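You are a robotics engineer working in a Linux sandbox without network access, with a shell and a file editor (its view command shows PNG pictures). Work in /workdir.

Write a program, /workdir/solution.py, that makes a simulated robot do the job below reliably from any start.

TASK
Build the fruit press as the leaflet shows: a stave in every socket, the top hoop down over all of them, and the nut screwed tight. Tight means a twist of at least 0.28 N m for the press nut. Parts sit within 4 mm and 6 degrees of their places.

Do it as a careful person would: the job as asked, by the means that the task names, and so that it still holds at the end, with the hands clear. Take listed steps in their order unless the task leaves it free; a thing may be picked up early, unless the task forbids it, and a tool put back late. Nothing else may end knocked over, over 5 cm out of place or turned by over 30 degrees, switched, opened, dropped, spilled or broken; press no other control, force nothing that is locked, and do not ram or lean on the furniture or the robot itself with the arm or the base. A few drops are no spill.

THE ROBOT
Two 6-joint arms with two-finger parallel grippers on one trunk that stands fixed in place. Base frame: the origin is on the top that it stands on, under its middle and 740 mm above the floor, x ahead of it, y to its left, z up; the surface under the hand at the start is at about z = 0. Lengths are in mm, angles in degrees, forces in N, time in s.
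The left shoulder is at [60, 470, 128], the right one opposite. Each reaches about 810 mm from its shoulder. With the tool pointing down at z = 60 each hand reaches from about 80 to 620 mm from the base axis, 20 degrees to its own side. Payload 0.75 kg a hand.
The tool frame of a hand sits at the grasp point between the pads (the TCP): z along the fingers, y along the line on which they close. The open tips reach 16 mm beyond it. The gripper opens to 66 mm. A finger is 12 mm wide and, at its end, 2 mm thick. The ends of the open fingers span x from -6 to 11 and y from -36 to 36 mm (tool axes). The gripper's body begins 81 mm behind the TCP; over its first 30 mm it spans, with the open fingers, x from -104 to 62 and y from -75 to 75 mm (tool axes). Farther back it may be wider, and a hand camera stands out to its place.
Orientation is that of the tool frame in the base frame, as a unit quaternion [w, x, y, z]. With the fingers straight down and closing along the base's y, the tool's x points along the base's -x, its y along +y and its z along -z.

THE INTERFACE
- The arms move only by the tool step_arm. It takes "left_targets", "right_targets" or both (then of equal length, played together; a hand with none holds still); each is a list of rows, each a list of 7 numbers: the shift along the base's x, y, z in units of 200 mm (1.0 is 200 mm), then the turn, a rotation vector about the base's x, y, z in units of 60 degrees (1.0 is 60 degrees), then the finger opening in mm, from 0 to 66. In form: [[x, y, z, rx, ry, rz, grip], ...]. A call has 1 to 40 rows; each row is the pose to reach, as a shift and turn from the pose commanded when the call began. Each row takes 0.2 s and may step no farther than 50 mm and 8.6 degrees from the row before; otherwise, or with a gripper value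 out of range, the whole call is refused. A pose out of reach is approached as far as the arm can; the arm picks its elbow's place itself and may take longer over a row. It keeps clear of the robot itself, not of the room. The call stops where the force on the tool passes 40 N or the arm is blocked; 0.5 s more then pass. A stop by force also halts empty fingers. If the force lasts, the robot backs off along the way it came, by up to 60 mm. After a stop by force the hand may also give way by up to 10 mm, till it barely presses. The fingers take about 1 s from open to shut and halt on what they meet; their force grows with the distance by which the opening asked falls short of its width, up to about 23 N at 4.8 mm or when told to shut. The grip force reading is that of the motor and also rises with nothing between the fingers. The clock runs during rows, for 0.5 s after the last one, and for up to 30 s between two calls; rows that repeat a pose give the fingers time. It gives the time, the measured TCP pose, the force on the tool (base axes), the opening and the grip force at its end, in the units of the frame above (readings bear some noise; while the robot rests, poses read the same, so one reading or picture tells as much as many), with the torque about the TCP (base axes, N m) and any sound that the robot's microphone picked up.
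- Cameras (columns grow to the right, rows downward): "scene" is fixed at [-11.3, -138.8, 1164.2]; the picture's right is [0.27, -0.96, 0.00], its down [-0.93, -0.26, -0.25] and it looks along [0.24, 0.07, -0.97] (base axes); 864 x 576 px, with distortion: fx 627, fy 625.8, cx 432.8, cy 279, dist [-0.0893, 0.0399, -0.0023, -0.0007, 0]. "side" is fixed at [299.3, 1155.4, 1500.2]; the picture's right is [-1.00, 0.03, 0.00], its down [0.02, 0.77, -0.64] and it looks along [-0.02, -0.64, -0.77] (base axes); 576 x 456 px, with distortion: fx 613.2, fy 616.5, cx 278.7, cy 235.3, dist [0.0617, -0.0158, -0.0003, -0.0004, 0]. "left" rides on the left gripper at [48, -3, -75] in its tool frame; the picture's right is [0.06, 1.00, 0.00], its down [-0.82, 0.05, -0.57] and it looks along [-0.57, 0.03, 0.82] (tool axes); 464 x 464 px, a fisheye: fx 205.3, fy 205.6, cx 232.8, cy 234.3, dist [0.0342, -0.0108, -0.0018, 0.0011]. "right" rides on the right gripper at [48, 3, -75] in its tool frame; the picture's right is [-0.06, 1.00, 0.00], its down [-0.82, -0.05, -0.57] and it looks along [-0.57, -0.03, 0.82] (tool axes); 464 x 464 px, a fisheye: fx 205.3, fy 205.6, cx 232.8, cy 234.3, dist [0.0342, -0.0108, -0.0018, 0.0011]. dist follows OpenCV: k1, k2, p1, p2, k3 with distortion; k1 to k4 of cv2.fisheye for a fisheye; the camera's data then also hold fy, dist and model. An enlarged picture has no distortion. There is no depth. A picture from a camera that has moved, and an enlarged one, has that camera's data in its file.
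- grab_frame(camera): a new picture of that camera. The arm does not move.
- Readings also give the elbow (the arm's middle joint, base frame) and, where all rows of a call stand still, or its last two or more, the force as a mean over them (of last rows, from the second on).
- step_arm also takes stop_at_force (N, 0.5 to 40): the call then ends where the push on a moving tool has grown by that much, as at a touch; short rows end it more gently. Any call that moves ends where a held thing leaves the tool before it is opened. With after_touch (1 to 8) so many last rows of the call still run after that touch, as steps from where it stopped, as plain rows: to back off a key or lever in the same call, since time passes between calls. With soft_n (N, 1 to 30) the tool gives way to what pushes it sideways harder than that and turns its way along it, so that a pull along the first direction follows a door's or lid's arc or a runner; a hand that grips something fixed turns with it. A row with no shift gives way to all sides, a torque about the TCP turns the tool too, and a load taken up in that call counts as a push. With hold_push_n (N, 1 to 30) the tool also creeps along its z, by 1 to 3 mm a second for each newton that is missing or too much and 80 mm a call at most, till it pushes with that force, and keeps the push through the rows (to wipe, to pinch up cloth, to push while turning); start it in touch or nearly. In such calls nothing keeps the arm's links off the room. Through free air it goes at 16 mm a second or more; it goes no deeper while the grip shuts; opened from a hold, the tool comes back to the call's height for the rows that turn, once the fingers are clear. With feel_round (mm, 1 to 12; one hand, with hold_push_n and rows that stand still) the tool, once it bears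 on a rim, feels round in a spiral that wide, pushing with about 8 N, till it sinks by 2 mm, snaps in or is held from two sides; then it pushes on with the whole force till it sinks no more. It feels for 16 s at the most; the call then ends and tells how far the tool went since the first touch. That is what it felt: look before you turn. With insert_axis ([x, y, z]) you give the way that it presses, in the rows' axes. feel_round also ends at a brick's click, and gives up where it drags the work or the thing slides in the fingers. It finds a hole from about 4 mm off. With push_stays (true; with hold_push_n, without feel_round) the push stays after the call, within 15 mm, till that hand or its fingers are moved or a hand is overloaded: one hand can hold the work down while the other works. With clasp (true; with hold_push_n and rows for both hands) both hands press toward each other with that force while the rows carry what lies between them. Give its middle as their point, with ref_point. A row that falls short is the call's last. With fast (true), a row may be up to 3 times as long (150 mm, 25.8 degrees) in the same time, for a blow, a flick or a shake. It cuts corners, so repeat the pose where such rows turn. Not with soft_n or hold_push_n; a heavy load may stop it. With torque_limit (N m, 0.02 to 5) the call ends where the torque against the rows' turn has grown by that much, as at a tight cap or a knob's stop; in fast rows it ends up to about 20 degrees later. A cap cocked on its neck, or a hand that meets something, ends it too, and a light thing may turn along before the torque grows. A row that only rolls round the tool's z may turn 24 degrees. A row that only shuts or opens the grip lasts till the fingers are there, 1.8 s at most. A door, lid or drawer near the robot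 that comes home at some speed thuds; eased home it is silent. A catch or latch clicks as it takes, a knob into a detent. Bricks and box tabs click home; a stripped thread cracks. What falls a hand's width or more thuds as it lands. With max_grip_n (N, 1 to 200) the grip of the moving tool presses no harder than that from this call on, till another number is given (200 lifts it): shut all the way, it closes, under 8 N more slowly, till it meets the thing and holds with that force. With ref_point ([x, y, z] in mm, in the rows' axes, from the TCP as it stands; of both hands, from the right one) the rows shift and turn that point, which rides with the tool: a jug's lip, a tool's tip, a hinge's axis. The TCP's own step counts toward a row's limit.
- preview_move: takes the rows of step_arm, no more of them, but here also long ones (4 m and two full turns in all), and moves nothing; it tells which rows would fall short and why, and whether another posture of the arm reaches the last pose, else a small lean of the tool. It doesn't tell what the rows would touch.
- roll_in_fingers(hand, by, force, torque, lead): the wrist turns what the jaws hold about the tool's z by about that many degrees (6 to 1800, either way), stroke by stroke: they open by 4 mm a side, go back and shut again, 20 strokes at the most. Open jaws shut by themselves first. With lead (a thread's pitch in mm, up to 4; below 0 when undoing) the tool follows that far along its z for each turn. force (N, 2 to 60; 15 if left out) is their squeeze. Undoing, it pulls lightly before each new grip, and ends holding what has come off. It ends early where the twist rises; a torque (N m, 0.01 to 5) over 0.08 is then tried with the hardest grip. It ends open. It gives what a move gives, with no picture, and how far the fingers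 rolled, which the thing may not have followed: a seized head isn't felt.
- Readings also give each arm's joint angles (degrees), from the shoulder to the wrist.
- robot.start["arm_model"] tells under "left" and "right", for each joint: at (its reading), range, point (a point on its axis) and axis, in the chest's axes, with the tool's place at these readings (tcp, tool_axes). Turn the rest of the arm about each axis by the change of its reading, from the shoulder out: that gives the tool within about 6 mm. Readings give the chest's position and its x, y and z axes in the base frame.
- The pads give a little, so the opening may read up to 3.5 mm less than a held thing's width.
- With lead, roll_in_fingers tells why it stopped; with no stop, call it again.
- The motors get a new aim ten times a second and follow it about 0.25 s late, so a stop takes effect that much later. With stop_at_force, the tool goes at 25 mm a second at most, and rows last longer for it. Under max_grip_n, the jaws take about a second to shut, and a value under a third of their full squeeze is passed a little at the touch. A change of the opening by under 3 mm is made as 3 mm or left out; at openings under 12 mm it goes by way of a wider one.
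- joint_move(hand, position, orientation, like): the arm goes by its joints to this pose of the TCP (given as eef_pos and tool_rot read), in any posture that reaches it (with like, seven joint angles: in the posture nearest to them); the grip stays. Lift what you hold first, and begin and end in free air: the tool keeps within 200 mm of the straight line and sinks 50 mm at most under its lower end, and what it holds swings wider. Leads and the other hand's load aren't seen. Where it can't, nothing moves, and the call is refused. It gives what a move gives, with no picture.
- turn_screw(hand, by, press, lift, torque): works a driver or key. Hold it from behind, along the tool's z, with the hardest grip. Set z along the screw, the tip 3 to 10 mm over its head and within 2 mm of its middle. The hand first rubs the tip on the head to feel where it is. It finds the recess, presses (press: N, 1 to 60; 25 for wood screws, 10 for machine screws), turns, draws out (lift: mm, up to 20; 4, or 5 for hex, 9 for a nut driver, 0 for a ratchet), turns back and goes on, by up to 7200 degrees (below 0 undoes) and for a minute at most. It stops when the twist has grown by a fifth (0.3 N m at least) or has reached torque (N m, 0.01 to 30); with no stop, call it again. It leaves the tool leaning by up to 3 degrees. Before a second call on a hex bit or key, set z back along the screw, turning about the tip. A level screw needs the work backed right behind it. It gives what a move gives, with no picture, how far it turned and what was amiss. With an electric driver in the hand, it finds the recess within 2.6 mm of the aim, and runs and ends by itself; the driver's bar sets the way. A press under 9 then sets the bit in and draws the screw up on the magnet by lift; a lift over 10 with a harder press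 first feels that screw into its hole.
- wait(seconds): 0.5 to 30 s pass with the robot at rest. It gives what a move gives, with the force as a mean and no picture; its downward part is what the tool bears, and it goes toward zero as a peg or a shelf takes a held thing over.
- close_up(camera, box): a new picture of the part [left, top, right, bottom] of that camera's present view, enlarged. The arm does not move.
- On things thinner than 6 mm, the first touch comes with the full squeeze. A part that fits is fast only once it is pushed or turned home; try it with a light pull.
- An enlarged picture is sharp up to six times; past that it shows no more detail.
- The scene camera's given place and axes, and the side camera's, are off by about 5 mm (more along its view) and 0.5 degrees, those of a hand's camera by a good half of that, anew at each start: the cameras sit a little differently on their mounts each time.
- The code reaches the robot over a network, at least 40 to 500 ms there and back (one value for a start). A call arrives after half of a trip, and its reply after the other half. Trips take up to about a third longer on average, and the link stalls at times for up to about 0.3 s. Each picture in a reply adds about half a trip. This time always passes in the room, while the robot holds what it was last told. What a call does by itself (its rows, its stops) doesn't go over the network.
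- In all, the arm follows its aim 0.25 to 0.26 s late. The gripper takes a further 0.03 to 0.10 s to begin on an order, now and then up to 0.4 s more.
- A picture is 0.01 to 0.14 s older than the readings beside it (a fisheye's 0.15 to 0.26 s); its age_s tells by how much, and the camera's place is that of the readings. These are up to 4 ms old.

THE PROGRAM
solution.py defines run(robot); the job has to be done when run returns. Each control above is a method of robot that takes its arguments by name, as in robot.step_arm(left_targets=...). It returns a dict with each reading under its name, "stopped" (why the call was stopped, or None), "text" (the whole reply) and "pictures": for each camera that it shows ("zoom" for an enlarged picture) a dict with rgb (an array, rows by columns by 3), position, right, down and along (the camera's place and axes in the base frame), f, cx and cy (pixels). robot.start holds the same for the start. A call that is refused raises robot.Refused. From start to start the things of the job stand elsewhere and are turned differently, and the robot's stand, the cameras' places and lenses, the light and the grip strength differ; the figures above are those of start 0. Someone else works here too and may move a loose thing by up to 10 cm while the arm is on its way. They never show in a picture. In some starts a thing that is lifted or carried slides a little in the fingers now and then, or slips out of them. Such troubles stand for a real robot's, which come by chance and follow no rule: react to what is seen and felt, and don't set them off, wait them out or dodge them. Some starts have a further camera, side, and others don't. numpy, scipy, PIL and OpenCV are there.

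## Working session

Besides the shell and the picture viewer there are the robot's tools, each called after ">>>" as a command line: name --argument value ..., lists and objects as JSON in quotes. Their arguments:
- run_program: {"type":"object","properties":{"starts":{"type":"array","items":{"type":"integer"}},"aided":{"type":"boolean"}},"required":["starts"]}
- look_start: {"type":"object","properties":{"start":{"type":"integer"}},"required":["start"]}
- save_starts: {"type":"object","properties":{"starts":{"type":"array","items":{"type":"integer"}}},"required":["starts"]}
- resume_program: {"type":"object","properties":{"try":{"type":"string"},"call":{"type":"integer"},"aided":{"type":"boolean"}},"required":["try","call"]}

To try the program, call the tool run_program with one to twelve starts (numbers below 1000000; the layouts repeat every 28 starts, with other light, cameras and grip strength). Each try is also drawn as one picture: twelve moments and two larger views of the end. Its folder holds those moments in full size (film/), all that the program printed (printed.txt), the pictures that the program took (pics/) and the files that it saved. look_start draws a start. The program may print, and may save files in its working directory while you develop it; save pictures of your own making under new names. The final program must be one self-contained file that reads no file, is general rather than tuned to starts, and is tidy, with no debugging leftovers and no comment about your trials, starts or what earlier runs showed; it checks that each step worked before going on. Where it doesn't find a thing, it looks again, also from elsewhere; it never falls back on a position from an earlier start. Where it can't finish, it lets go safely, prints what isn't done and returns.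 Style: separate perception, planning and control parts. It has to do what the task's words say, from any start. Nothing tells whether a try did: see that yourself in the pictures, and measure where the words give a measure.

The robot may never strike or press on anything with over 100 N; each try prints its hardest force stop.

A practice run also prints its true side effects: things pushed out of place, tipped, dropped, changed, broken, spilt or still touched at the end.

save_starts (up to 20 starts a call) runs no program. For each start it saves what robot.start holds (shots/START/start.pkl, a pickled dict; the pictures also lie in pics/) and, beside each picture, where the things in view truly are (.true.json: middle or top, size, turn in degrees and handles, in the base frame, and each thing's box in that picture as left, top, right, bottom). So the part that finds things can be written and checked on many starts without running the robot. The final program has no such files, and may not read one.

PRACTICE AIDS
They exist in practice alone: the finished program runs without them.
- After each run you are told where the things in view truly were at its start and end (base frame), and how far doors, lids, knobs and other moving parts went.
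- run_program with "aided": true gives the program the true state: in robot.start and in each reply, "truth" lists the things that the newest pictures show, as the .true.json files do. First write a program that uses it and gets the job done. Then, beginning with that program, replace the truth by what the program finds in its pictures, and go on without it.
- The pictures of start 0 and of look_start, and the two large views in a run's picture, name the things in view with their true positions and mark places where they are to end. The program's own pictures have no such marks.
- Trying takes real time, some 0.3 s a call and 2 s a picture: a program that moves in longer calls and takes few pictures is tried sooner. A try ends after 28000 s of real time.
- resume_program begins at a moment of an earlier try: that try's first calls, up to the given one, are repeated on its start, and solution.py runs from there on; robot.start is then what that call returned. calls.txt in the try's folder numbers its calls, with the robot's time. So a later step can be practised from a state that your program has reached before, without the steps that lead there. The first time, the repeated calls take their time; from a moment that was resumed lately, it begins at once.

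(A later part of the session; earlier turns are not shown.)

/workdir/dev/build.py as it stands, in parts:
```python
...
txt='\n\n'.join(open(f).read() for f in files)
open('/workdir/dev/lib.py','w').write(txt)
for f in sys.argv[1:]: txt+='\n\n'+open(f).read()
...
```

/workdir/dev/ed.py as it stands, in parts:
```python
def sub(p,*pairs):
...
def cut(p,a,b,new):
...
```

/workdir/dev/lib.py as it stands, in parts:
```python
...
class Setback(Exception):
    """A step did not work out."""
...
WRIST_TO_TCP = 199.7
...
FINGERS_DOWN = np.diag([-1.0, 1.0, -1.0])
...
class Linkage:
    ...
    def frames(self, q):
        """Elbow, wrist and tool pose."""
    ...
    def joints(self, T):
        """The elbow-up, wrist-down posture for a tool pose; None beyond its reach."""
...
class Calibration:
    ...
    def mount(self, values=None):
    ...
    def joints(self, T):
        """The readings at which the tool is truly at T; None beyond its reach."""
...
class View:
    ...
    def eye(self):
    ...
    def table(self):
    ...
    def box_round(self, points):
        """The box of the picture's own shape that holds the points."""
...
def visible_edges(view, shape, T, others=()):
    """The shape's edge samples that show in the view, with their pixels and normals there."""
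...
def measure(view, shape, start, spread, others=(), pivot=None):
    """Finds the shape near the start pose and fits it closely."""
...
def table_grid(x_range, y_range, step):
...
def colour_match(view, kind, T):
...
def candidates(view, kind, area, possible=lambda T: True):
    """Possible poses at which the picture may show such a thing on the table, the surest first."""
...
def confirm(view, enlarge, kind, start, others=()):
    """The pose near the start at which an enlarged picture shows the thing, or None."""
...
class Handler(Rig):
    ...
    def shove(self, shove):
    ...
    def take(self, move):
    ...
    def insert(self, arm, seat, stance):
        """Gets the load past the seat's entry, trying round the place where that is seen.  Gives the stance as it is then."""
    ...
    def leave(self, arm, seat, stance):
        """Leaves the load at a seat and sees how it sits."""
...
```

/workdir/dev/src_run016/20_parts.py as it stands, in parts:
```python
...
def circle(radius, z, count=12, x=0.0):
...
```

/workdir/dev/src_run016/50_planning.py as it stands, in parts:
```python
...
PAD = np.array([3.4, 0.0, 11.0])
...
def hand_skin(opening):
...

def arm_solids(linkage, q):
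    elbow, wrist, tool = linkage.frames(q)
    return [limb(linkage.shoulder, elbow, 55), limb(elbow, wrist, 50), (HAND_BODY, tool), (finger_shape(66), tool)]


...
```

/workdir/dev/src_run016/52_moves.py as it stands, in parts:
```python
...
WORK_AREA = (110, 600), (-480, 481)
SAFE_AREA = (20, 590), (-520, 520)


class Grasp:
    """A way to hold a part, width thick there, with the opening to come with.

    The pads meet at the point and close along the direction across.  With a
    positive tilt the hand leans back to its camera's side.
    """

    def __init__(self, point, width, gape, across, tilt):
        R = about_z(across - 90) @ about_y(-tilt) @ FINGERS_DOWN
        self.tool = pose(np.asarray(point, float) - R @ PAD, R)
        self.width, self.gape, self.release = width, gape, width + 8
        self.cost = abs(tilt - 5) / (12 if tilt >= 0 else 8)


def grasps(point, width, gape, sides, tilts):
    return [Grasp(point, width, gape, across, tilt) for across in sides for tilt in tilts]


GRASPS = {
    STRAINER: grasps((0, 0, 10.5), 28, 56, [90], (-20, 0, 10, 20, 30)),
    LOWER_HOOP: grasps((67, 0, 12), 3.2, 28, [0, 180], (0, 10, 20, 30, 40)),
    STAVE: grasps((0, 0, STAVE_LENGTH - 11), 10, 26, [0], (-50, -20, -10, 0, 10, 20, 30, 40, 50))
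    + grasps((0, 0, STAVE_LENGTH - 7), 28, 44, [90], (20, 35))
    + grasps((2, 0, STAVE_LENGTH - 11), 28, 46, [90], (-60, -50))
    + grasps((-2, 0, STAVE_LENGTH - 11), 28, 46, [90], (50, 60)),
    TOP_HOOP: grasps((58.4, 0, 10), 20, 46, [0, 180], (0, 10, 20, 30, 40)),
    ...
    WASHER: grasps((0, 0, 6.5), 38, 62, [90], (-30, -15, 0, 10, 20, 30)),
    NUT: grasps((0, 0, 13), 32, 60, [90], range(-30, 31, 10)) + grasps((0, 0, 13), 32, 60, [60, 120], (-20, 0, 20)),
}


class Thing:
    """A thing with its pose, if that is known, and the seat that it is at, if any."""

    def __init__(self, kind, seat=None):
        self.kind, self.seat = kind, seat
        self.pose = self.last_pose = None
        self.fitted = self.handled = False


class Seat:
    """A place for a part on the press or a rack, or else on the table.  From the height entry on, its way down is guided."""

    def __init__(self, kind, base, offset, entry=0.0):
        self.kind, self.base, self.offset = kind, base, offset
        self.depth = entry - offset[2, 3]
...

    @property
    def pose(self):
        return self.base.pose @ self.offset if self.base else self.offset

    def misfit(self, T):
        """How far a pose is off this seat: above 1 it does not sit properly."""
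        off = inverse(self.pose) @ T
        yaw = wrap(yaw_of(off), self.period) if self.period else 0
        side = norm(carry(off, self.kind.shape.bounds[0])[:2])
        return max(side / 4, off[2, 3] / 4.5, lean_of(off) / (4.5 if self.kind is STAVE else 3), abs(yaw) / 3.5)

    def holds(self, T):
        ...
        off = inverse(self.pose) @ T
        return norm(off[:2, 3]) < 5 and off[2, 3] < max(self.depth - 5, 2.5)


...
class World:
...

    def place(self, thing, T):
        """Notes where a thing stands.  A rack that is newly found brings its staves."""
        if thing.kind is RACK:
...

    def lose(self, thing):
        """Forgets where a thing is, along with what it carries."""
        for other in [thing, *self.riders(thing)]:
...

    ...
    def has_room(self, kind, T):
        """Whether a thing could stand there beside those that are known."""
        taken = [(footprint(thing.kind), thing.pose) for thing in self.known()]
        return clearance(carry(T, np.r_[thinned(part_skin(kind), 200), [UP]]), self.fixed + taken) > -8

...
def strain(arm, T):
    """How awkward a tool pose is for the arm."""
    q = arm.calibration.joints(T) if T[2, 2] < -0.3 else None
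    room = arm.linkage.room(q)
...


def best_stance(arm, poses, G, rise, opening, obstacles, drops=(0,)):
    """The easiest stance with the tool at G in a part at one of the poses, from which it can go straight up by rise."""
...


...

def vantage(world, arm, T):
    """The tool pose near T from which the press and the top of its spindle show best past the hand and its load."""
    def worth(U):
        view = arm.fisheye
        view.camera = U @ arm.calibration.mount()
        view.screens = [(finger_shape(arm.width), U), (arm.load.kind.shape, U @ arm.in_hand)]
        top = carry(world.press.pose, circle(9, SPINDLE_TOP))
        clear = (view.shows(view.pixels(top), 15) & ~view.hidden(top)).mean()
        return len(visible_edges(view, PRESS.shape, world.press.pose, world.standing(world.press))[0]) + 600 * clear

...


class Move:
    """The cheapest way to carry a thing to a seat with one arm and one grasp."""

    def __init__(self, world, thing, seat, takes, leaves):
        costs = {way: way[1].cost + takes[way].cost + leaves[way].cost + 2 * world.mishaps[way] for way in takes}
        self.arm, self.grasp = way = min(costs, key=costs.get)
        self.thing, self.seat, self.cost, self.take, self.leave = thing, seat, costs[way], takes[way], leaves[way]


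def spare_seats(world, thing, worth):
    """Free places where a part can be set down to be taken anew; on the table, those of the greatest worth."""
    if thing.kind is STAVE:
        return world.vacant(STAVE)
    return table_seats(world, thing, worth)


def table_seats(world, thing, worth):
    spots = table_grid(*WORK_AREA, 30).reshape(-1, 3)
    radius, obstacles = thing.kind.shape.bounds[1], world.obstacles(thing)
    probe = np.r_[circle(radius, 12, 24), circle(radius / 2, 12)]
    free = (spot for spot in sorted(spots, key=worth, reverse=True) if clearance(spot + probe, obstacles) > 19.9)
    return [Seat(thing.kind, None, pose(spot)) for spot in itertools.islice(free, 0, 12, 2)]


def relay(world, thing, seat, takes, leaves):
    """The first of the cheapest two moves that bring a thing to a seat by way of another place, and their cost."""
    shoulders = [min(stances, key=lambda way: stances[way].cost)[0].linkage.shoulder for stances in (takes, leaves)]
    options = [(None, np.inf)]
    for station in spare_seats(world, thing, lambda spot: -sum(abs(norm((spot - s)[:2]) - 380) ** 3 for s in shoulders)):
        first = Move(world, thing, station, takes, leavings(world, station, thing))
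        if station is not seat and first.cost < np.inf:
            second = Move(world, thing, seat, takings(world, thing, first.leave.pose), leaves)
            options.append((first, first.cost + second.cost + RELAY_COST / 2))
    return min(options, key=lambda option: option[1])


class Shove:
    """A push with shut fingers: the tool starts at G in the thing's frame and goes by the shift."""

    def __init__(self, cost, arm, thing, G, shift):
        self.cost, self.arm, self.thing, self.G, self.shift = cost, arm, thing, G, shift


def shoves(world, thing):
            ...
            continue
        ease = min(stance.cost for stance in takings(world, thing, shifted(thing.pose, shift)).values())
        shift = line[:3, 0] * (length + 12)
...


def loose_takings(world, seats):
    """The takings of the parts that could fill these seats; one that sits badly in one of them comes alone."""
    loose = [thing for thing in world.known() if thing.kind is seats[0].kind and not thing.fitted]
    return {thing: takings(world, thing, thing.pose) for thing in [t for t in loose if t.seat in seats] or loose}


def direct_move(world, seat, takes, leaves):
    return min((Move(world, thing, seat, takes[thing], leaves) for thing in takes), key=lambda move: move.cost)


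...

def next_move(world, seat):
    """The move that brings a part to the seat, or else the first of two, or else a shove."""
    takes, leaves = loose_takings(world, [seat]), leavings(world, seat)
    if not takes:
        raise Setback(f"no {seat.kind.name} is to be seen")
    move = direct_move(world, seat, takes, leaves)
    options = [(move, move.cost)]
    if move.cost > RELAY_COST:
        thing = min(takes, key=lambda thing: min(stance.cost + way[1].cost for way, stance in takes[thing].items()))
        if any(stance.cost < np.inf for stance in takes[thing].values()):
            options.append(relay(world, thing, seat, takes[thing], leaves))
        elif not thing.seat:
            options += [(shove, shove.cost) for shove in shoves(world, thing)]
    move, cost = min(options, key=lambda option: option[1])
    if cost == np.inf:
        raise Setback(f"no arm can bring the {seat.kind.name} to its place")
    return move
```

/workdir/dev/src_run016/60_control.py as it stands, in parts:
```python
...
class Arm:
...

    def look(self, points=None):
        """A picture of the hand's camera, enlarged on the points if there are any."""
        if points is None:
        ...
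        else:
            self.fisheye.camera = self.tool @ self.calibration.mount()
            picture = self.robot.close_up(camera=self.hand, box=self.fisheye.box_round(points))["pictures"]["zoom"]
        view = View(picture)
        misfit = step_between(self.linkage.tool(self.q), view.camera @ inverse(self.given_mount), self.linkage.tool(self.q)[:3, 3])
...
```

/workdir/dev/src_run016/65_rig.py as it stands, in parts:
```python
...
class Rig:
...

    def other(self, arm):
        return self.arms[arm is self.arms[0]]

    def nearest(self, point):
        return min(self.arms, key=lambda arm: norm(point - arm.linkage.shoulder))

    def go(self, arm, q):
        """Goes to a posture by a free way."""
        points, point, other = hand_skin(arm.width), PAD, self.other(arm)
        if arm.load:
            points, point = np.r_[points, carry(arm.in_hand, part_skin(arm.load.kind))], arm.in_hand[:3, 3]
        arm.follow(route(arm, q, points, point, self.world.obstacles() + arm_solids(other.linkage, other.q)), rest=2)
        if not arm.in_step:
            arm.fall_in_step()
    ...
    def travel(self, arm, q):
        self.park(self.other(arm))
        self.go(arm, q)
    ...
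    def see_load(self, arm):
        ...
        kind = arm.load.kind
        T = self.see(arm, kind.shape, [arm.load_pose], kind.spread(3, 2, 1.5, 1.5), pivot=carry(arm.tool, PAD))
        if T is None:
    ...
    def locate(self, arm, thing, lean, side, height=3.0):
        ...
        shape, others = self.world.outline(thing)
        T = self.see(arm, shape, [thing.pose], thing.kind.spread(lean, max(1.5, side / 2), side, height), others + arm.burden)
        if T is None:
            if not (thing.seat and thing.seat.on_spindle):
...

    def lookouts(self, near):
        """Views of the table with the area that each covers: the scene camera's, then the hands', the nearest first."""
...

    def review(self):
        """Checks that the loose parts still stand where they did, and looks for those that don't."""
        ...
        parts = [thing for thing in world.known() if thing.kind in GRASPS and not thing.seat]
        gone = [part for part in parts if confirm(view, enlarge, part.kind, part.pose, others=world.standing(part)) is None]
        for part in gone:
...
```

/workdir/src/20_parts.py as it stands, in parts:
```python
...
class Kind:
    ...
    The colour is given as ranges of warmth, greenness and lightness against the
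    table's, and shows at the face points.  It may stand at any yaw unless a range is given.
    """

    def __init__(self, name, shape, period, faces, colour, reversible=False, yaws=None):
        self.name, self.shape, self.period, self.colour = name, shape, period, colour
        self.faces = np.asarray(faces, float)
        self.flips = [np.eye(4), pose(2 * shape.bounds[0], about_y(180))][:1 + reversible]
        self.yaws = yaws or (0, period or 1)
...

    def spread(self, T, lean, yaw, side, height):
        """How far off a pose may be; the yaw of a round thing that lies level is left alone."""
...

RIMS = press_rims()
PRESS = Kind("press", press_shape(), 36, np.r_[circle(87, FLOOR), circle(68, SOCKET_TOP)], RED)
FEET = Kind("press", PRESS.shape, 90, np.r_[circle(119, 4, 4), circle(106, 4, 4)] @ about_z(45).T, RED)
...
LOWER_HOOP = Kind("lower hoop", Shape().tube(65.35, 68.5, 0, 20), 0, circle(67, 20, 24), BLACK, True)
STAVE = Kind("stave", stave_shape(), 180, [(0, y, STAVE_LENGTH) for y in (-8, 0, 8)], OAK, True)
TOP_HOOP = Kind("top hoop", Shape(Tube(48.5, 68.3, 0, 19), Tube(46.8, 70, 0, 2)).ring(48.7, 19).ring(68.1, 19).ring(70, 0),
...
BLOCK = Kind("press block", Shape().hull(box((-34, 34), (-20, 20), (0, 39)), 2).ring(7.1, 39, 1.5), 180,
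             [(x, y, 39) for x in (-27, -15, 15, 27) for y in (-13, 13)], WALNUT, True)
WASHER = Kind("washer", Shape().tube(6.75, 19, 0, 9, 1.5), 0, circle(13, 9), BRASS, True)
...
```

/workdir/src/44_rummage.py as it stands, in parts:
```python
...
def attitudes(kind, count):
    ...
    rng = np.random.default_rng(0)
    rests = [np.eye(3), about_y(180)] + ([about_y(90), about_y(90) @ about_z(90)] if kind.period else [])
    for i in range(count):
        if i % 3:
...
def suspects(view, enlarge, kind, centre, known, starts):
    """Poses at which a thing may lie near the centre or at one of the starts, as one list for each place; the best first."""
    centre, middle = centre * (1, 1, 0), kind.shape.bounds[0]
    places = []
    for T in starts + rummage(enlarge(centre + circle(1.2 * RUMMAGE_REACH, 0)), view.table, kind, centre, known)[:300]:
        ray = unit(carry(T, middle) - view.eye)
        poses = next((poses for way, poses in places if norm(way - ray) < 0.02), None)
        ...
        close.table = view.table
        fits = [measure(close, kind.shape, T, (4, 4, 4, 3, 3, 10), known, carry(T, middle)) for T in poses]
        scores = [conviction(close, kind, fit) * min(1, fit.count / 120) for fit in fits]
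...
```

```bash
cd /workdir; cat > /tmp/ed1.py <<'EOF'
import sys; sys.path.insert(0,'/workdir/dev')
from ed import *
sub('src/20_parts.py',
('''    table's, and shows at the face points.  It may stand at any yaw unless a range is given.
    """

    def __init__(self, name, shape, period, faces, colour, reversible=False, yaws=None):
        self.name, self.shape, self.period, self.colour = name, shape, period, colour
''','''    table's, and shows at the face points.  It may stand at any yaw unless a range is given.
    Its rests are the ways in which it can lie on the table, the handiest first.
    """

    def __init__(self, name, shape, period, faces, colour, reversible=False, rests=(np.eye(3),), yaws=None):
        self.name, self.shape, self.period, self.colour, self.rests = name, shape, period, colour, rests
'''),
('''    def spread(self, T, lean, yaw''','''    def middle(self, T):
        return carry(T, self.shape.bounds[0])

    def righted(self, T):
        """The same pose with a reversible thing's z pointing up rather than down."""
        return max((T @ flip for flip in self.flips), key=lambda U: U[2, 2])

    def spread(self, T, lean, yaw'''),
('''RIMS = press_rims()
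''','''UPSIDE_DOWN, ON_ITS_SIDES = about_y(180), (about_y(90), about_y(90) @ about_z(90))

RIMS = press_rims()
'''),
('''for y in (-8, 0, 8)], OAK, True)''','''for y in (-8, 0, 8)], OAK, True, ON_ITS_SIDES)'''),
('''for y in (-13, 13)], WALNUT, True)''','''for y in (-13, 13)], WALNUT, True, (np.eye(3), *ON_ITS_SIDES))'''),
)
sub('src/44_rummage.py',
('''    rests = [np.eye(3), about_y(180)] + ([about_y(90), about_y(90) @ about_z(90)] if kind.period else [])
''','''    rests = [np.eye(3), UPSIDE_DOWN, *(ON_ITS_SIDES if kind.period else ())]
'''),
('''    centre, middle = centre * (1, 1, 0), kind.shape.bounds[0]
    places = []
''','''    centre, places = centre * (1, 1, 0), []
'''),
('ray = unit(carry(T, middle) - view.eye)','ray = unit(kind.middle(T) - view.eye)'),
('known, carry(T, middle)) for T in poses]','known, kind.middle(T)) for T in poses]'),
)
sub('src/50_planning.py',
('''def arm_solids(linkage, q):
    elbow, wrist, tool = linkage.frames(q)
    return [limb(linkage.shoulder, elbow, 55), limb(elbow, wrist, 50), (HAND_BODY, tool), (finger_shape(66), tool)]
''','''def arm_solids(arm, q, opening):
    elbow, tool = arm.linkage.frames(q)[0], arm.calibration.tool(q)
    return [limb(arm.linkage.shoulder, elbow, 55), limb(elbow, carry(tool, UP * -WRIST_TO_TCP), 50),
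            (HAND_BODY, tool), (finger_shape(opening), tool)]


def way_off(T):
    """The direction in which the fingers of a tool at T slide off what lies between them: up, unless they close aslant."""
    return unit(UP - T[:3, 1] * T[2, 1]) if T[2, 2] < -0.3 else -T[:3, 2]
'''),
)
cut('src/52_moves.py','class Grasp:','GRASPS = {','''class Grasp:
    """A way to hold a part, width thick there, with the opening to come with.

    The pads meet at the point, with the tool turned by R in the part's frame.
    """

    def __init__(self, point, R, width, gape, cost):
        self.tool = pose(np.asarray(point, float) - R @ PAD, R)
        self.width, self.gape, self.release, self.cost = width, gape, min(width + 8, gape), cost


def grasps(point, width, gape, sides, tilts):
    """Grasps from above that close along the given headings.  With a positive tilt the hand leans back to its camera's side."""
    return [Grasp(point, about_z(side - 90) @ about_y(-tilt) @ FINGERS_DOWN, width, gape, abs(tilt - 5) / (12 if tilt >= 0 else 8))
            for side in sides for tilt in tilts]


def pinches(point, axis, width, angles, short=0.0, cost=3.0, slack=16.0):
    """Grasps that close along an axis, coming from these angles round it and stopping a little short of the point."""
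    frame = {"x": about_z(-90), "y": np.eye(3), "z": turn((90, 0, 0)) @ about_y(90)}[axis]
    tools = [frame @ about_y(angle) @ about_z(roll) @ FINGERS_DOWN for angle in angles for roll in (0, 180)]
    return [Grasp(point - R[:, 2] * short, R, width, min(width + slack, 66), cost) for R in tools]


''')
sub('src/52_moves.py',
('''(60, 120], (-20, 0, 20)),
}
'''.replace('(60','[60'),'''[60, 120], (-20, 0, 20)),
}
HALF_ROUND, ALL_ROUND, ASLANT = range(0, 181, 15), range(0, 360, 20), range(-60, 61, 20)
PINCHES = {
    STRAINER: pinches((0, 0, 10), "y", 28, range(0, 76, 15)) + pinches((38, 0, 1.5), "z", 3, ASLANT)
    + pinches((25, 0, 0), "x", 42, (170, 180, 190), 1.0, 5, 9),
    LOWER_HOOP: pinches((67, 0, 12), "x", 3.2, range(-75, 76, 15), slack=22) + pinches((67, 0, 10), "z", 20, ASLANT, -2),
    STAVE: [grasp for z, cost in ((55, 3), (78, 3.5), (101, 4)) for axis, width in (("x", 10), ("y", 28))
            for grasp in pinches((0, 0, z), axis, width, HALF_ROUND[:7 if z < 100 else 9], 1.5, cost)],
    TOP_HOOP: pinches((58.4, 0, 9.5), "x", 20, ALL_ROUND, slack=24) + pinches((60, 0, 9.5), "z", 19, ASLANT),
    PLATE: pinches((0, 0, 19), "y", 42, range(0, 76, 15), slack=24) + pinches((36, 0, 6), "z", 12, ASLANT)
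    + pinches((24.5, 0, 0), "x", 40, (170, 180, 190), 0.5, 5, 9),
    BLOCK: pinches((0, 0, 19.5), "y", 40, HALF_ROUND[:7], 8, slack=22) + pinches((0, 0, 19.5), "z", 39, HALF_ROUND, 10, slack=22),
    WASHER: pinches((0, 0, 4.5), "y", 38, HALF_ROUND[:7], 1.5) + pinches((12, 0, 4.5), "z", 9, [0]),
    NUT: pinches((0, 0, 11), "y", 32, HALF_ROUND, 5, slack=24) + pinches((0, 0, 11), "z", 22, (60, 90, 120), 8),
}
'''),
('''        self.fitted = self.handled = False

''','''        self.fitted = self.handled = False

    @property
    def is_astray(self):
        """Whether it has fallen over, or onto something."""
        return not self.seat and not (is_upright(self.pose) and self.pose[2, 3] < 12)

'''),
('''    def misfit(self, T):
''','''    @property
    def poses(self):
        """The poses in which a part may be left here."""
        if self.base or is_upright(self.offset):
            return turned(self.pose, self.period)
        return [nudged(T, (0, 0, yaw, 0, 0, 0), self.kind.middle(T))
                for T in turned(self.offset, self.kind.period or 360) for yaw in range(0, 360, 20)]

    def misfit(self, T):
'''),
('side = norm(carry(off, self.kind.shape.bounds[0])[:2])','side = norm(self.kind.middle(off)[:2])'),
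('return norm(off[:2, 3]) < 5 and off[2, 3] < max(self.depth - 5, 2.5)','return norm(off[:2, 3]) < 5 and -15 < off[2, 3] < max(self.depth - 5, 4) and lean_of(off) < 15'),
('''    def lose(self, thing):
''','''    def place_fallen(self, thing, T):
        """Notes where a part has come to rest, and whether that is in a seat."""
        T = thing.kind.righted(T)
        thing.pose, thing.seat = T, next((seat for seat in self.vacant(thing.kind) if seat.holds(T)), None)

    def lose(self, thing):
'''),
('''        taken = [(footprint(thing.kind), thing.pose) for thing in self.known()]
''','''        taken = [(footprint(thing.kind), thing.pose) for thing in self.known() if is_upright(thing.pose)]
'''),
('if T[2, 2] < -0.3 else None','if T[2, 2] < -0.3 or T[2, 3] > 300 else None'),
)
cut('src/52_moves.py','def best_stance(','def vantage(','''def best_stance(arm, poses, G, rise, opening, obstacles, drops=(0,), checks=(0,)):
    """The easiest stance with the tool at G in a part at one of the poses, from which it can go straight up by rise.

    The hand has to be clear there, and so far off it as the checks tell.
    """
    strains = [strain(arm, T @ G) for T in poses]
    strains = [max(low, strain(arm, shifted(T @ G, UP * rise))) if low < np.inf else low for low, T in zip(strains, poses)]
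    points, best = hand_skin(opening), Stance()
    for i in np.argsort(strains):
        for drop in drops:
            if strains[i] + drop / 25 >= best.cost:
                break
            T = shifted(poses[i] @ G, UP * drop)
            postures = [arm.calibration.joints(shifted(T, way_off(T) * distance)) for distance in checks]
            gap = min(0 if q is None else arm_clearance(arm, q, points, obstacles) for q in postures)
            cost = strains[i] + drop / 25 + max(0, 7 - gap) ** 2 / 8
            if gap > 1.5 and cost < best.cost:
                best = Stance(cost, poses[i], drop)
    return best


def takings(world, thing, T, choice=GRASPS):
    """For each arm and grasp with which a part can be taken from the pose T, the stance to do it in."""
    obstacles, poses, checks = world.obstacles(thing), thing.kind.alike(T), (0,) if is_upright(T) else (0, 20, 45)
    stances = {(arm, grasp): best_stance(arm, poses, grasp.tool, 35, grasp.gape, obstacles, checks=checks)
               for arm in world.arms for grasp in choice[thing.kind]}
    return {way: stance for way, stance in stances.items() if stance.cost < np.inf}


def leaving(arm, seat, G, opening, obstacles, poses=None):
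    """The stance in which to leave a part at a seat.  Along a guide it may slide the last of the way by itself."""
    drops = np.arange(0, max(min(seat.depth - 9, 75), 5) + 1, 6 if seat.depth > 30 else 2.5) if seat.base else (0,)
    return best_stance(arm, poses or seat.poses, G, max(35, seat.depth + 10), opening, obstacles, drops)


def leavings(world, seat, *without):
    """A function that gives, for an arm and a grasp, the stance in which to leave a part at a seat."""
    obstacles = world.obstacles(world.occupant(seat), *without)
    return functools.cache(lambda arm, grasp: leaving(arm, seat, grasp.tool, grasp.release, obstacles))


def way_out(world, arm):
    """The level shift that brings the load out from under what overhangs it."""
    def room(shift):
        return min(clearance(points + shift + UP * 6, obstacles), 5)

    points, obstacles = np.r_[carry(arm.load_pose, part_skin(arm.load.kind)), carry(arm.tool, hand_skin(arm.width))], world.obstacles()
    shifts, snug = np.concatenate([np.zeros((1, 3))] + [circle(length, 0) for length in (12, 24, 36, 48)]), room(0) - 2
    return next(shift for shift in sorted(shifts, key=lambda shift: norm(shift) / 12 - room(shift))
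                if all(room(shift * share) > snug for share in (0.2, 0.4, 0.6, 0.8)))


def best_overlook(world, kind, T):
    """The arm and posture from which a thing at the pose T shows best."""
    point, obstacles, options = kind.middle(T), world.obstacles(), []
    for arm, tilt, roll, side in itertools.product(world.arms, (0, 25), (0, 80, -80), (0, 20, -20)):
        with contextlib.suppress(Setback):
            q = overlook(arm, point, tilt, roll, side)
            if arm_clearance(arm, q, hand_skin(66), obstacles) > 15:
                shown = len(visible_edges(arm.outlook(arm.calibration.tool(q)), kind.shape, T, obstacles)[0])
                options.append((shown - 5 * strain(arm, arm.calibration.tool(q)) - abs(side) / 2, arm, q))
    if not options:
        raise Setback(f"no hand can get over the {kind.name}")
    return max(options, key=lambda option: option[0])[1:]


''')
sub('src/52_moves.py',
('''        view = arm.fisheye
        view.camera = U @ arm.calibration.mount()
        view.screens = [(finger_shape(arm.width), U), (arm.load.kind.shape, U @ arm.in_hand)]
        top = carry(world.press.pose, circle(9, SPINDLE_TOP))
''','''        view, top = arm.outlook(U), carry(world.press.pose, circle(9, SPINDLE_TOP))
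'''))
cut('src/52_moves.py','class Move:','class Shove:','''class Move:
    """The cheapest way to carry a thing to a seat with one arm and one grasp."""

    def __init__(self, world, thing, seat, takes, leaves):
        self.thing, self.seat, self.cost = thing, seat, np.inf
        costs = {way: take.cost + way[1].cost + 2 * world.mishaps[way] for way, take in takes.items()}
        for way in sorted(costs, key=costs.get):
            if costs[way] < self.cost and costs[way] + leaves(*way).cost < self.cost:
                self.arm, self.grasp = way
                self.cost, self.take, self.leave = costs[way] + leaves(*way).cost, takes[way], leaves(*way)


def table_seats(world, thing, R, arms):
    """Free places on the table for a part that is turned by R; those that these arms reach best."""
    kind, obstacles = thing.kind, world.obstacles(thing)
    radius, middle = kind.shape.bounds[1], R @ kind.shape.bounds[0]
    offset = np.r_[-middle[:2], -(part_skin(kind) @ R[2]).min()]
    probe = np.r_[circle(radius, 12, 24), circle(radius / 2, 12)]
    spots = sorted(table_grid(*WORK_AREA, 30).reshape(-1, 3),
                   key=lambda spot: sum(abs(norm((spot - arm.linkage.shoulder)[:2]) - 380) ** 3 for arm in arms))
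    free = (spot for spot in spots if clearance(spot + probe, obstacles) > 19.9)
    return [Seat(kind, None, pose(spot + offset, R)) for spot in itertools.islice(free, 0, 12, 2)]


def relay(world, thing, seat, takes, leaves):
    """The first of the cheapest two moves that bring a thing to a seat by way of another place, and their cost."""
    ends = [min(takes, key=lambda way: takes[way].cost), min(itertools.product(world.arms, GRASPS[thing.kind]), key=lambda way: leaves(*way).cost)]
    options = [(None, np.inf)]
    for station in world.vacant(STAVE) if thing.kind is STAVE else table_seats(world, thing, np.eye(3), [arm for arm, _ in ends]):
        first = Move(world, thing, station, takes, leavings(world, station, thing))
        if station is not seat and first.cost < np.inf:
            second = Move(world, thing, seat, takings(world, thing, first.leave.pose), leaves)
            options.append((first, first.cost + second.cost + RELAY_COST / 2))
    return min(options, key=lambda option: option[1])


def rescue(world, thing):
    """The move that lays a fallen part on the bare table, in as handy a way as can be, and its cost."""
    takes, options = takings(world, thing, thing.pose, PINCHES), [(None, np.inf)]
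    for arm in {arm for arm, _ in takes}:
        own = {way: take for way, take in takes.items() if way[0] is arm}
        for rank, R in enumerate(thing.kind.rests):
            for station in table_seats(world, thing, R, [arm])[::3]:
                move = Move(world, thing, station, own, leavings(world, station, thing))
                options.append((move, move.cost + RELAY_COST * (0.5 + rank)))
    if len(thing.kind.flips) == 1:
        options += [(swap, swap.cost + RELAY_COST * 1.5) for swap in swaps(world, thing, takes)]
    return min(options, key=lambda option: option[1])


class Swap:
    """A move that takes a part and passes it to the other hand, which holds it from its top."""

    def __init__(self, cost, thing, way, take):
        self.cost, self.thing, self.take = cost, thing, take
        self.arm, self.grasp = way


def meeting(world, giver, kind, G, width):
    """How a part that is held with the tool at G is best passed on: the cost, the giver's posture, the other's grasp and stance."""
    taker = world.other(giver)
    facing = heading(taker.linkage.shoulder - giver.linkage.shoulder)
    poses = [pose(point, about_z(facing + yaw) @ about_y(90 + pitch) @ about_z(spin))
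             for point in MEETING_POINTS for yaw in (-25, 0, 25) for pitch in (-25, 0, 25) for spin in range(0, 360, 30)]
    ease = {i: strain(giver, T @ G) for i, T in enumerate(poses)}
    best = np.inf, None, None, None
    for i in sorted(ease, key=ease.get)[:40]:
        if ease[i] >= best[0]:
            break
        q = giver.calibration.joints(poses[i] @ G)
        obstacles = world.obstacles() + arm_solids(giver, q, width + 10)
        for grasp in GRASPS[kind]:
            stance = best_stance(taker, turned(poses[i], kind.period or 30), grasp.tool, 0, grasp.gape, obstacles, checks=(0, 30))
            if ease[i] + grasp.cost + stance.cost < best[0]:
                best = ease[i] + grasp.cost + stance.cost, q, grasp, stance
    return best


def swaps(world, thing, takes):
    costs = {way: take.cost + way[1].cost + 2 * world.mishaps[way] for way, take in takes.items()}
    for arm, grasp in sorted(costs, key=costs.get)[:6]:
        if meeting(world, arm, thing.kind, grasp.tool, grasp.width)[0] < np.inf:
            yield Swap(costs[arm, grasp], thing, (arm, grasp), takes[arm, grasp])
            return


''')
sub('src/52_moves.py',
('''SAFE_AREA = (20, 590), (-520, 520)
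''','''SAFE_AREA = (20, 590), (-520, 520)
MEETING_POINTS = (260, 0, 400), (360, 0, 400)
'''),
('''    def place(self, thing, T):
''','''    def other(self, arm):
        return self.arms[arm is self.arms[0]]

    def place(self, thing, T):
'''),
('ease = min(stance.cost for stance in takings(world, thing, shifted(thing.pose, shift)).values())',
 'ease = min([np.inf] + [stance.cost for stance in takings(world, thing, shifted(thing.pose, shift)).values()])'),
)
cut('src/52_moves.py','def loose_takings(','def direct_move(','''def loose_takings(world, seats):
    """The takings of the parts that could fill these seats; one that has fallen, or sits badly in one of them, comes alone."""
    loose = [thing for thing in world.known() if thing.kind is seats[0].kind and not thing.fitted]
    urgent = [thing for thing in loose if thing.seat in seats] or [thing for thing in loose if thing.is_astray]
    return {thing: takings(world, thing, thing.pose) for thing in urgent or loose}


''')
cut('src/52_moves.py','def next_move(',None,'''def next_move(world, seat):
    """The move that brings a part to the seat, or else one that makes that possible."""
    takes, leaves = loose_takings(world, [seat]), leavings(world, seat)
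    if not takes:
        raise Setback(f"no {seat.kind.name} is to be seen")
    move = direct_move(world, seat, takes, leaves)
    options = [(move, move.cost)]
    if move.cost > RELAY_COST:
        thing = min(takes, key=lambda thing: min([np.inf] + [take.cost + way[1].cost for way, take in takes[thing].items()]))
        if takes[thing]:
            options.append(relay(world, thing, seat, takes[thing], leaves))
        if thing.is_astray and min(cost for _, cost in options) > 2.5 * RELAY_COST:
            options.append(rescue(world, thing))
        if not thing.seat and min(cost for _, cost in options) == np.inf:
            options += [(shove, shove.cost) for shove in shoves(world, thing)]
    move, cost = min(options, key=lambda option: option[1])
    if cost == np.inf:
        raise Setback(f"no arm can bring the {seat.kind.name} to its place")
    return move
''')
sub('src/60_control.py',
('''    def look(self, points=None):
''','''    def outlook(self, T):
        """The view, for planning, that the hand's camera would have with the tool at T."""
        self.fisheye.camera = T @ self.calibration.mount()
        self.fisheye.screens = [(finger_shape(self.width), T)] + ([(self.load.kind.shape, T @ self.in_hand)] if self.load else [])
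        return self.fisheye

    def look(self, points=None):
'''),
('''            self.fisheye.camera = self.tool @ self.calibration.mount()
            picture = self.robot.close_up(camera=self.hand, box=self.fisheye.box_round(points))["pictures"]["zoom"]
''','''            picture = self.robot.close_up(camera=self.hand, box=self.outlook(self.tool).box_round(points))["pictures"]["zoom"]
'''))
sub('src/65_rig.py',
('''    def other(self, arm):
        return self.arms[arm is self.arms[0]]

''',''),
('self.other(arm)\n        if arm.load','self.world.other(arm)\n        if arm.load'),
('''        arm.follow(route(arm, q, points, point, self.world.obstacles() + arm_solids(other.linkage, other.q)), rest=2)
''','''        obstacles = self.world.obstacles() + arm_solids(other, other.q, other.width) + other.burden
        arm.follow(route(arm, q, points, point, obstacles), rest=2)
'''),
('self.park(self.other(arm))','self.park(self.world.other(arm))'),
('kind.spread(3, 2, 1.5, 1.5)','kind.spread(arm.load_pose, 3, 2, 1.5, 1.5)'),
('''        T = self.see(arm, shape, [thing.pose], thing.kind.spread(lean, max(1.5, side / 2), side, height), others + arm.burden)
''','''        spread = thing.kind.spread(thing.pose, lean, max(1.5, side / 2), side, height)
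        T = self.see(arm, shape, [thing.pose], spread, others + arm.burden)
'''),
)
cut('src/65_rig.py','    def lookouts(self','    def review(','''    def glance(self, point):
        """The view of the nearer hand's camera over a point, and a way to enlarge a part of it."""
        arm = self.nearest(point)
        if self.world.press.pose is not None:
            self.calibrate(arm)
        self.travel(arm, overlook(arm, point * (1, 1, 0) + UP * 90))
        arm.grip(66)
        return arm.look(), arm.look

    def lookouts(self, near):
        """Views of the table with the area that each covers: the scene camera's, then the hands', the nearest first."""
        yield *self.scene(), TABLE
        for point in sorted(LOOKOUTS, key=lambda point: norm(point - near)):
            yield *self.glance(point), [(max(low, value - 270), min(high, value + 270)) for value, (low, high) in zip(point, TABLE)]

    def spot(self, thing, view, enlarge, area):
        """Looks in one view for a thing that stands on the table."""
        world, kind = self.world, thing.kind
        for start in candidates(view, kind, area, functools.partial(world.has_room, kind)):
            T = confirm(view, enlarge, kind, start, world.standing())
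            if T is not None and world.has_room(kind, flat(T)):
                return world.place(thing, flat(T))

    def haunts(self, thing):
        """Views in which to look for a part that may have fallen, each with a place and some poses that are worth a try."""
        world, kind, place = self.world, thing.kind, thing.kind.middle(thing.last_pose)
        seats = [seat.pose for seat in world.vacant(kind) if norm((seat.pose - thing.last_pose)[:2, 3]) < 30]
        yield *self.scene(), place, seats[:2] + [thing.last_pose]
        for T in candidates(self.scene()[0], kind, TABLE, functools.partial(world.has_room, kind))[:2]:
            if norm((T[:3, 3] - place)[:2]) > 0.7 * RUMMAGE_REACH:
                yield *self.scene(), T[:3, 3], [T]
        points = sorted(LOOKOUTS, key=lambda point: norm(point - place))
        with contextlib.suppress(Setback):
            yield *self.glance(place), place, seats[:2]
        for point in points:
            yield *self.scene(), point, []
        for point in points:
            yield *self.glance(point), point, []

    def second_look(self, kind, poses, eye):
        """Looks from close by at a part that was seen from the eye at one of the poses.  Gives its pose, or None."""
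        arm, q = best_overlook(self.world, kind, poses[0])
        self.travel(arm, q)
        arm.grip(66)
        wide, ray = arm.look(), unit(kind.middle(poses[0]) - eye)
        view = arm.look(carry(poses[0], kind.shape.frame(25)))
        view.table = wide.table
        starts = [shifted(T, ray * depth) for T in poses for depth in (0, 14, -14, 28, -28)]
        fits = [measure(view, kind.shape, T, (4, 4, 4, 4, 4, 5), self.world.obstacles(), kind.middle(T)) for T in starts]
        fit = max(fits, key=lambda fit: fit.support * min(1, fit.count / 80))
        return fit.pose if fit.support > 0.6 and fit.count > 50 and colour_match(view, kind, fit.pose) > 0.15 else None

    def trace(self, thing):
        """Looks for a part that may lie any way up, first round the place where it was last."""
        for view, enlarge, centre, starts in self.haunts(thing):
            for poses in suspects(view, enlarge, thing.kind, centre, self.world.standing(), starts)[:3]:
                with contextlib.suppress(Setback):
                    T = self.second_look(thing.kind, poses, view.eye)
                    if T is not None:
                        return self.world.place_fallen(thing, T)

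    def find(self, things):
        """Looks for things from one lookout after another till all are found."""
        for thing in things:
            if thing.handled:
                self.trace(thing)
        standing = [thing for thing in things if not thing.handled]
        places = [thing.last_pose[:3, 3] for thing in standing if thing.last_pose is not None]
        for lookout in self.lookouts(places[0] if places else np.zeros(3)) if standing else ():
            for thing in standing:
                if thing.pose is None:
                    self.spot(thing, *lookout)
            if all(thing.pose is not None for thing in standing):
                return
        for thing in standing:
            if thing.pose is None and thing.last_pose is not None and thing.kind in GRASPS:
                self.trace(thing)

''')
sub('src/65_rig.py',('confirm(view, enlarge, part.kind, part.pose, others=world.standing(part))','confirm(view, enlarge, part.kind, part.pose, world.standing(part))'))
EOF
python3 /tmp/ed1.py && python3 dev/build.py && echo ok
```

```text
ok
```

```bash
cd /workdir; cat > /tmp/t.py <<'EOF'
import sys; sys.path.insert(0,'/workdir/dev')
from lib import *
np.set_printoptions(precision=1,suppress=True,linewidth=200)
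for k,gs in PINCHES.items():
    print(k.name,len(gs))
    line=''
    for g in gs:
        a=k.shape.gap(carry(g.tool,hand_skin(g.gape))).min(); b=k.shape.gap(carry(g.tool,hand_skin(g.width))).min()
        line+=' w%g%s:%.1f/%.1f'%(g.width,np.round(g.tool[:3,2],1),a,b) if a<3 or b<-0.5 else ''
    print(line)
EOF
OMP_NUM_THREADS=1 python3 /tmp/t.py
```

```text
strainer disc 32
 w28[ 0.  0. -1.]:2.0/0.0 w28[ 0.  0. -1.]:2.0/0.0 w28[-0.3  0.  -1. ]:0.9/0.0 w28[-0.3  0.  -1. ]:0.9/0.0 w28[-0.5  0.  -0.9]:0.2/0.0 w28[-0.5  0.  -0.9]:0.1/0.1 w28[-0.7  0.  -0.7]:-0.1/-0.1 w28[-0.7  0.  -0.7]:-0.1/-0.1 w28[-0.9  0.  -0.5]:0.2/0.1 w28[-0.9  0.  -0.5]:0.1/0.1 w28[-1.   0.  -0.3]:-1.4/-1.5 w28[-1.   0.  -0.3]:-1.3/-1.5 w42[-0.   0.2  1. ]:-0.5/-0.4 w42[-0.   0.2  1. ]:-0.5/-0.6 w42[-0.  0.  1.]:-0.2/-0.4 w42[-0.  0.  1.]:-0.2/-0.4 w42[ 0.  -0.2  1. ]:-0.5/-0.6 w42[ 0.  -0.2  1. ]:-0.5/-0.4
lower hoop 36
 w3.2[ 0.  -1.  -0.3]:-1.6/-1.6 w3.2[ 0.  -1.  -0.3]:-1.5/-1.5 w3.2[ 0.  -0.9 -0.5]:-1.6/-1.5 w3.2[ 0.  -0.9 -0.5]:-1.5/-1.6 w3.2[ 0.  -0.7 -0.7]:4.9/-1.5 w3.2[ 0.  -0.7 -0.7]:3.2/-1.5 w3.2[ 0.  -0.5 -0.9]:9.7/-0.5 w3.2[ 0.  -0.5 -0.9]:9.1/-0.6 w3.2[-0.   0.5 -0.9]:9.1/-0.6 w3.2[-0.   0.5 -0.9]:9.7/-0.5 w3.2[-0.   0.7 -0.7]:3.2/-1.5 w3.2[-0.   0.7 -0.7]:4.9/-1.5 w3.2[-0.   0.9 -0.5]:-1.5/-1.6 w3.2[-0.   0.9 -0.5]:-1.6/-1.5 w3.2[-0.   1.  -0.3]:-1.5/-1.5 w3.2[-0.   1.  -0.3]:-1.6/-1.6
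stave 92

top hoop 50
 w20[-0.   0.6 -0.8]:2.7/-2.8 w20[-0.   0.6 -0.8]:4.3/-2.2 w20[-0.   0.9 -0.5]:-8.0/-9.5 w20[-0.   0.9 -0.5]:-5.9/-8.3 w20[-0.   1.  -0.2]:-9.4/-9.1 w20[-0.   1.  -0.2]:-8.8/-9.2 w20[-0.   1.   0.2]:-8.8/-9.2 w20[-0.   1.   0.2]:-9.4/-9.1 w20[-0.   0.9  0.5]:-5.9/-8.3 w20[-0.   0.9  0.5]:-8.0/-9.5 w20[-0.   0.6  0.8]:3.0/-2.2 w20[-0.   0.6  0.8]:1.9/-2.8 w20[-0.   0.3  0.9]:8.9/-0.7 w20[-0.   0.3  0.9]:8.3/-0.7 w20[-0.  0.  1.]:10.3/-0.5 w20[-0.  0.  1.]:10.3/-0.5 w20[ 0.  -0.3  0.9]:8.3/-0.7 w20[ 0.  -0.3  0.9]:8.9/-0.7 w20[ 0.  -0.6  0.8]:1.9/-2.8 w20[ 0.  -0.6  0.8]:3.0/-2.2 w20[ 0.  -0.9  0.5]:-8.0/-9.5 w20[ 0.  -0.9  0.5]:-5.9/-8.3 w20[ 0.  -1.   0.2]:-9.4/-9.1 w20[ 0.  -1.   0.2]:-8.8/-9.2 w20[ 0.  -1.  -0.2]:-8.8/-9.2 w20[ 0.  -1.  -0.2]:-9.4/-9.1 w20[ 0.  -0.9 -0.5]:-5.9/-8.3 w20[ 0.  -0.9 -0.5]:-8.0/-9.5 w20[ 0.  -0.6 -0.8]:4.3/-2.2 w20[ 0.  -0.6 -0.8]:2.7/-2.8
press plate 32
 w42[ 0.  0. -1.]:2.0/0.0 w42[ 0.  0. -1.]:2.0/0.0 w42[-0.3  0.  -1. ]:0.9/0.0 w42[-0.3  0.  -1. ]:0.9/0.0 w42[-0.5  0.  -0.9]:0.2/0.0 w42[-0.5  0.  -0.9]:0.1/0.1 w42[-0.7  0.  -0.7]:-0.1/-0.1 w42[-0.7  0.  -0.7]:-0.1/-0.1 w42[-0.9  0.  -0.5]:0.2/0.1 w42[-0.9  0.  -0.5]:0.1/0.1 w42[-1.   0.  -0.3]:-1.6/-2.6 w42[-1.   0.  -0.3]:-0.8/-1.3 w40[-0.   0.2  1. ]:0.1/-0.5 w40[-0.   0.2  1. ]:0.0/-0.5 w40[-0.  0.  1.]:-0.1/-0.5 w40[-0.  0.  1.]:-0.1/-0.5 w40[ 0.  -0.2  1. ]:0.0/-0.5 w40[ 0.  -0.2  1. ]:0.1/-0.5
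press block 40

washer 16

press nut 32
```

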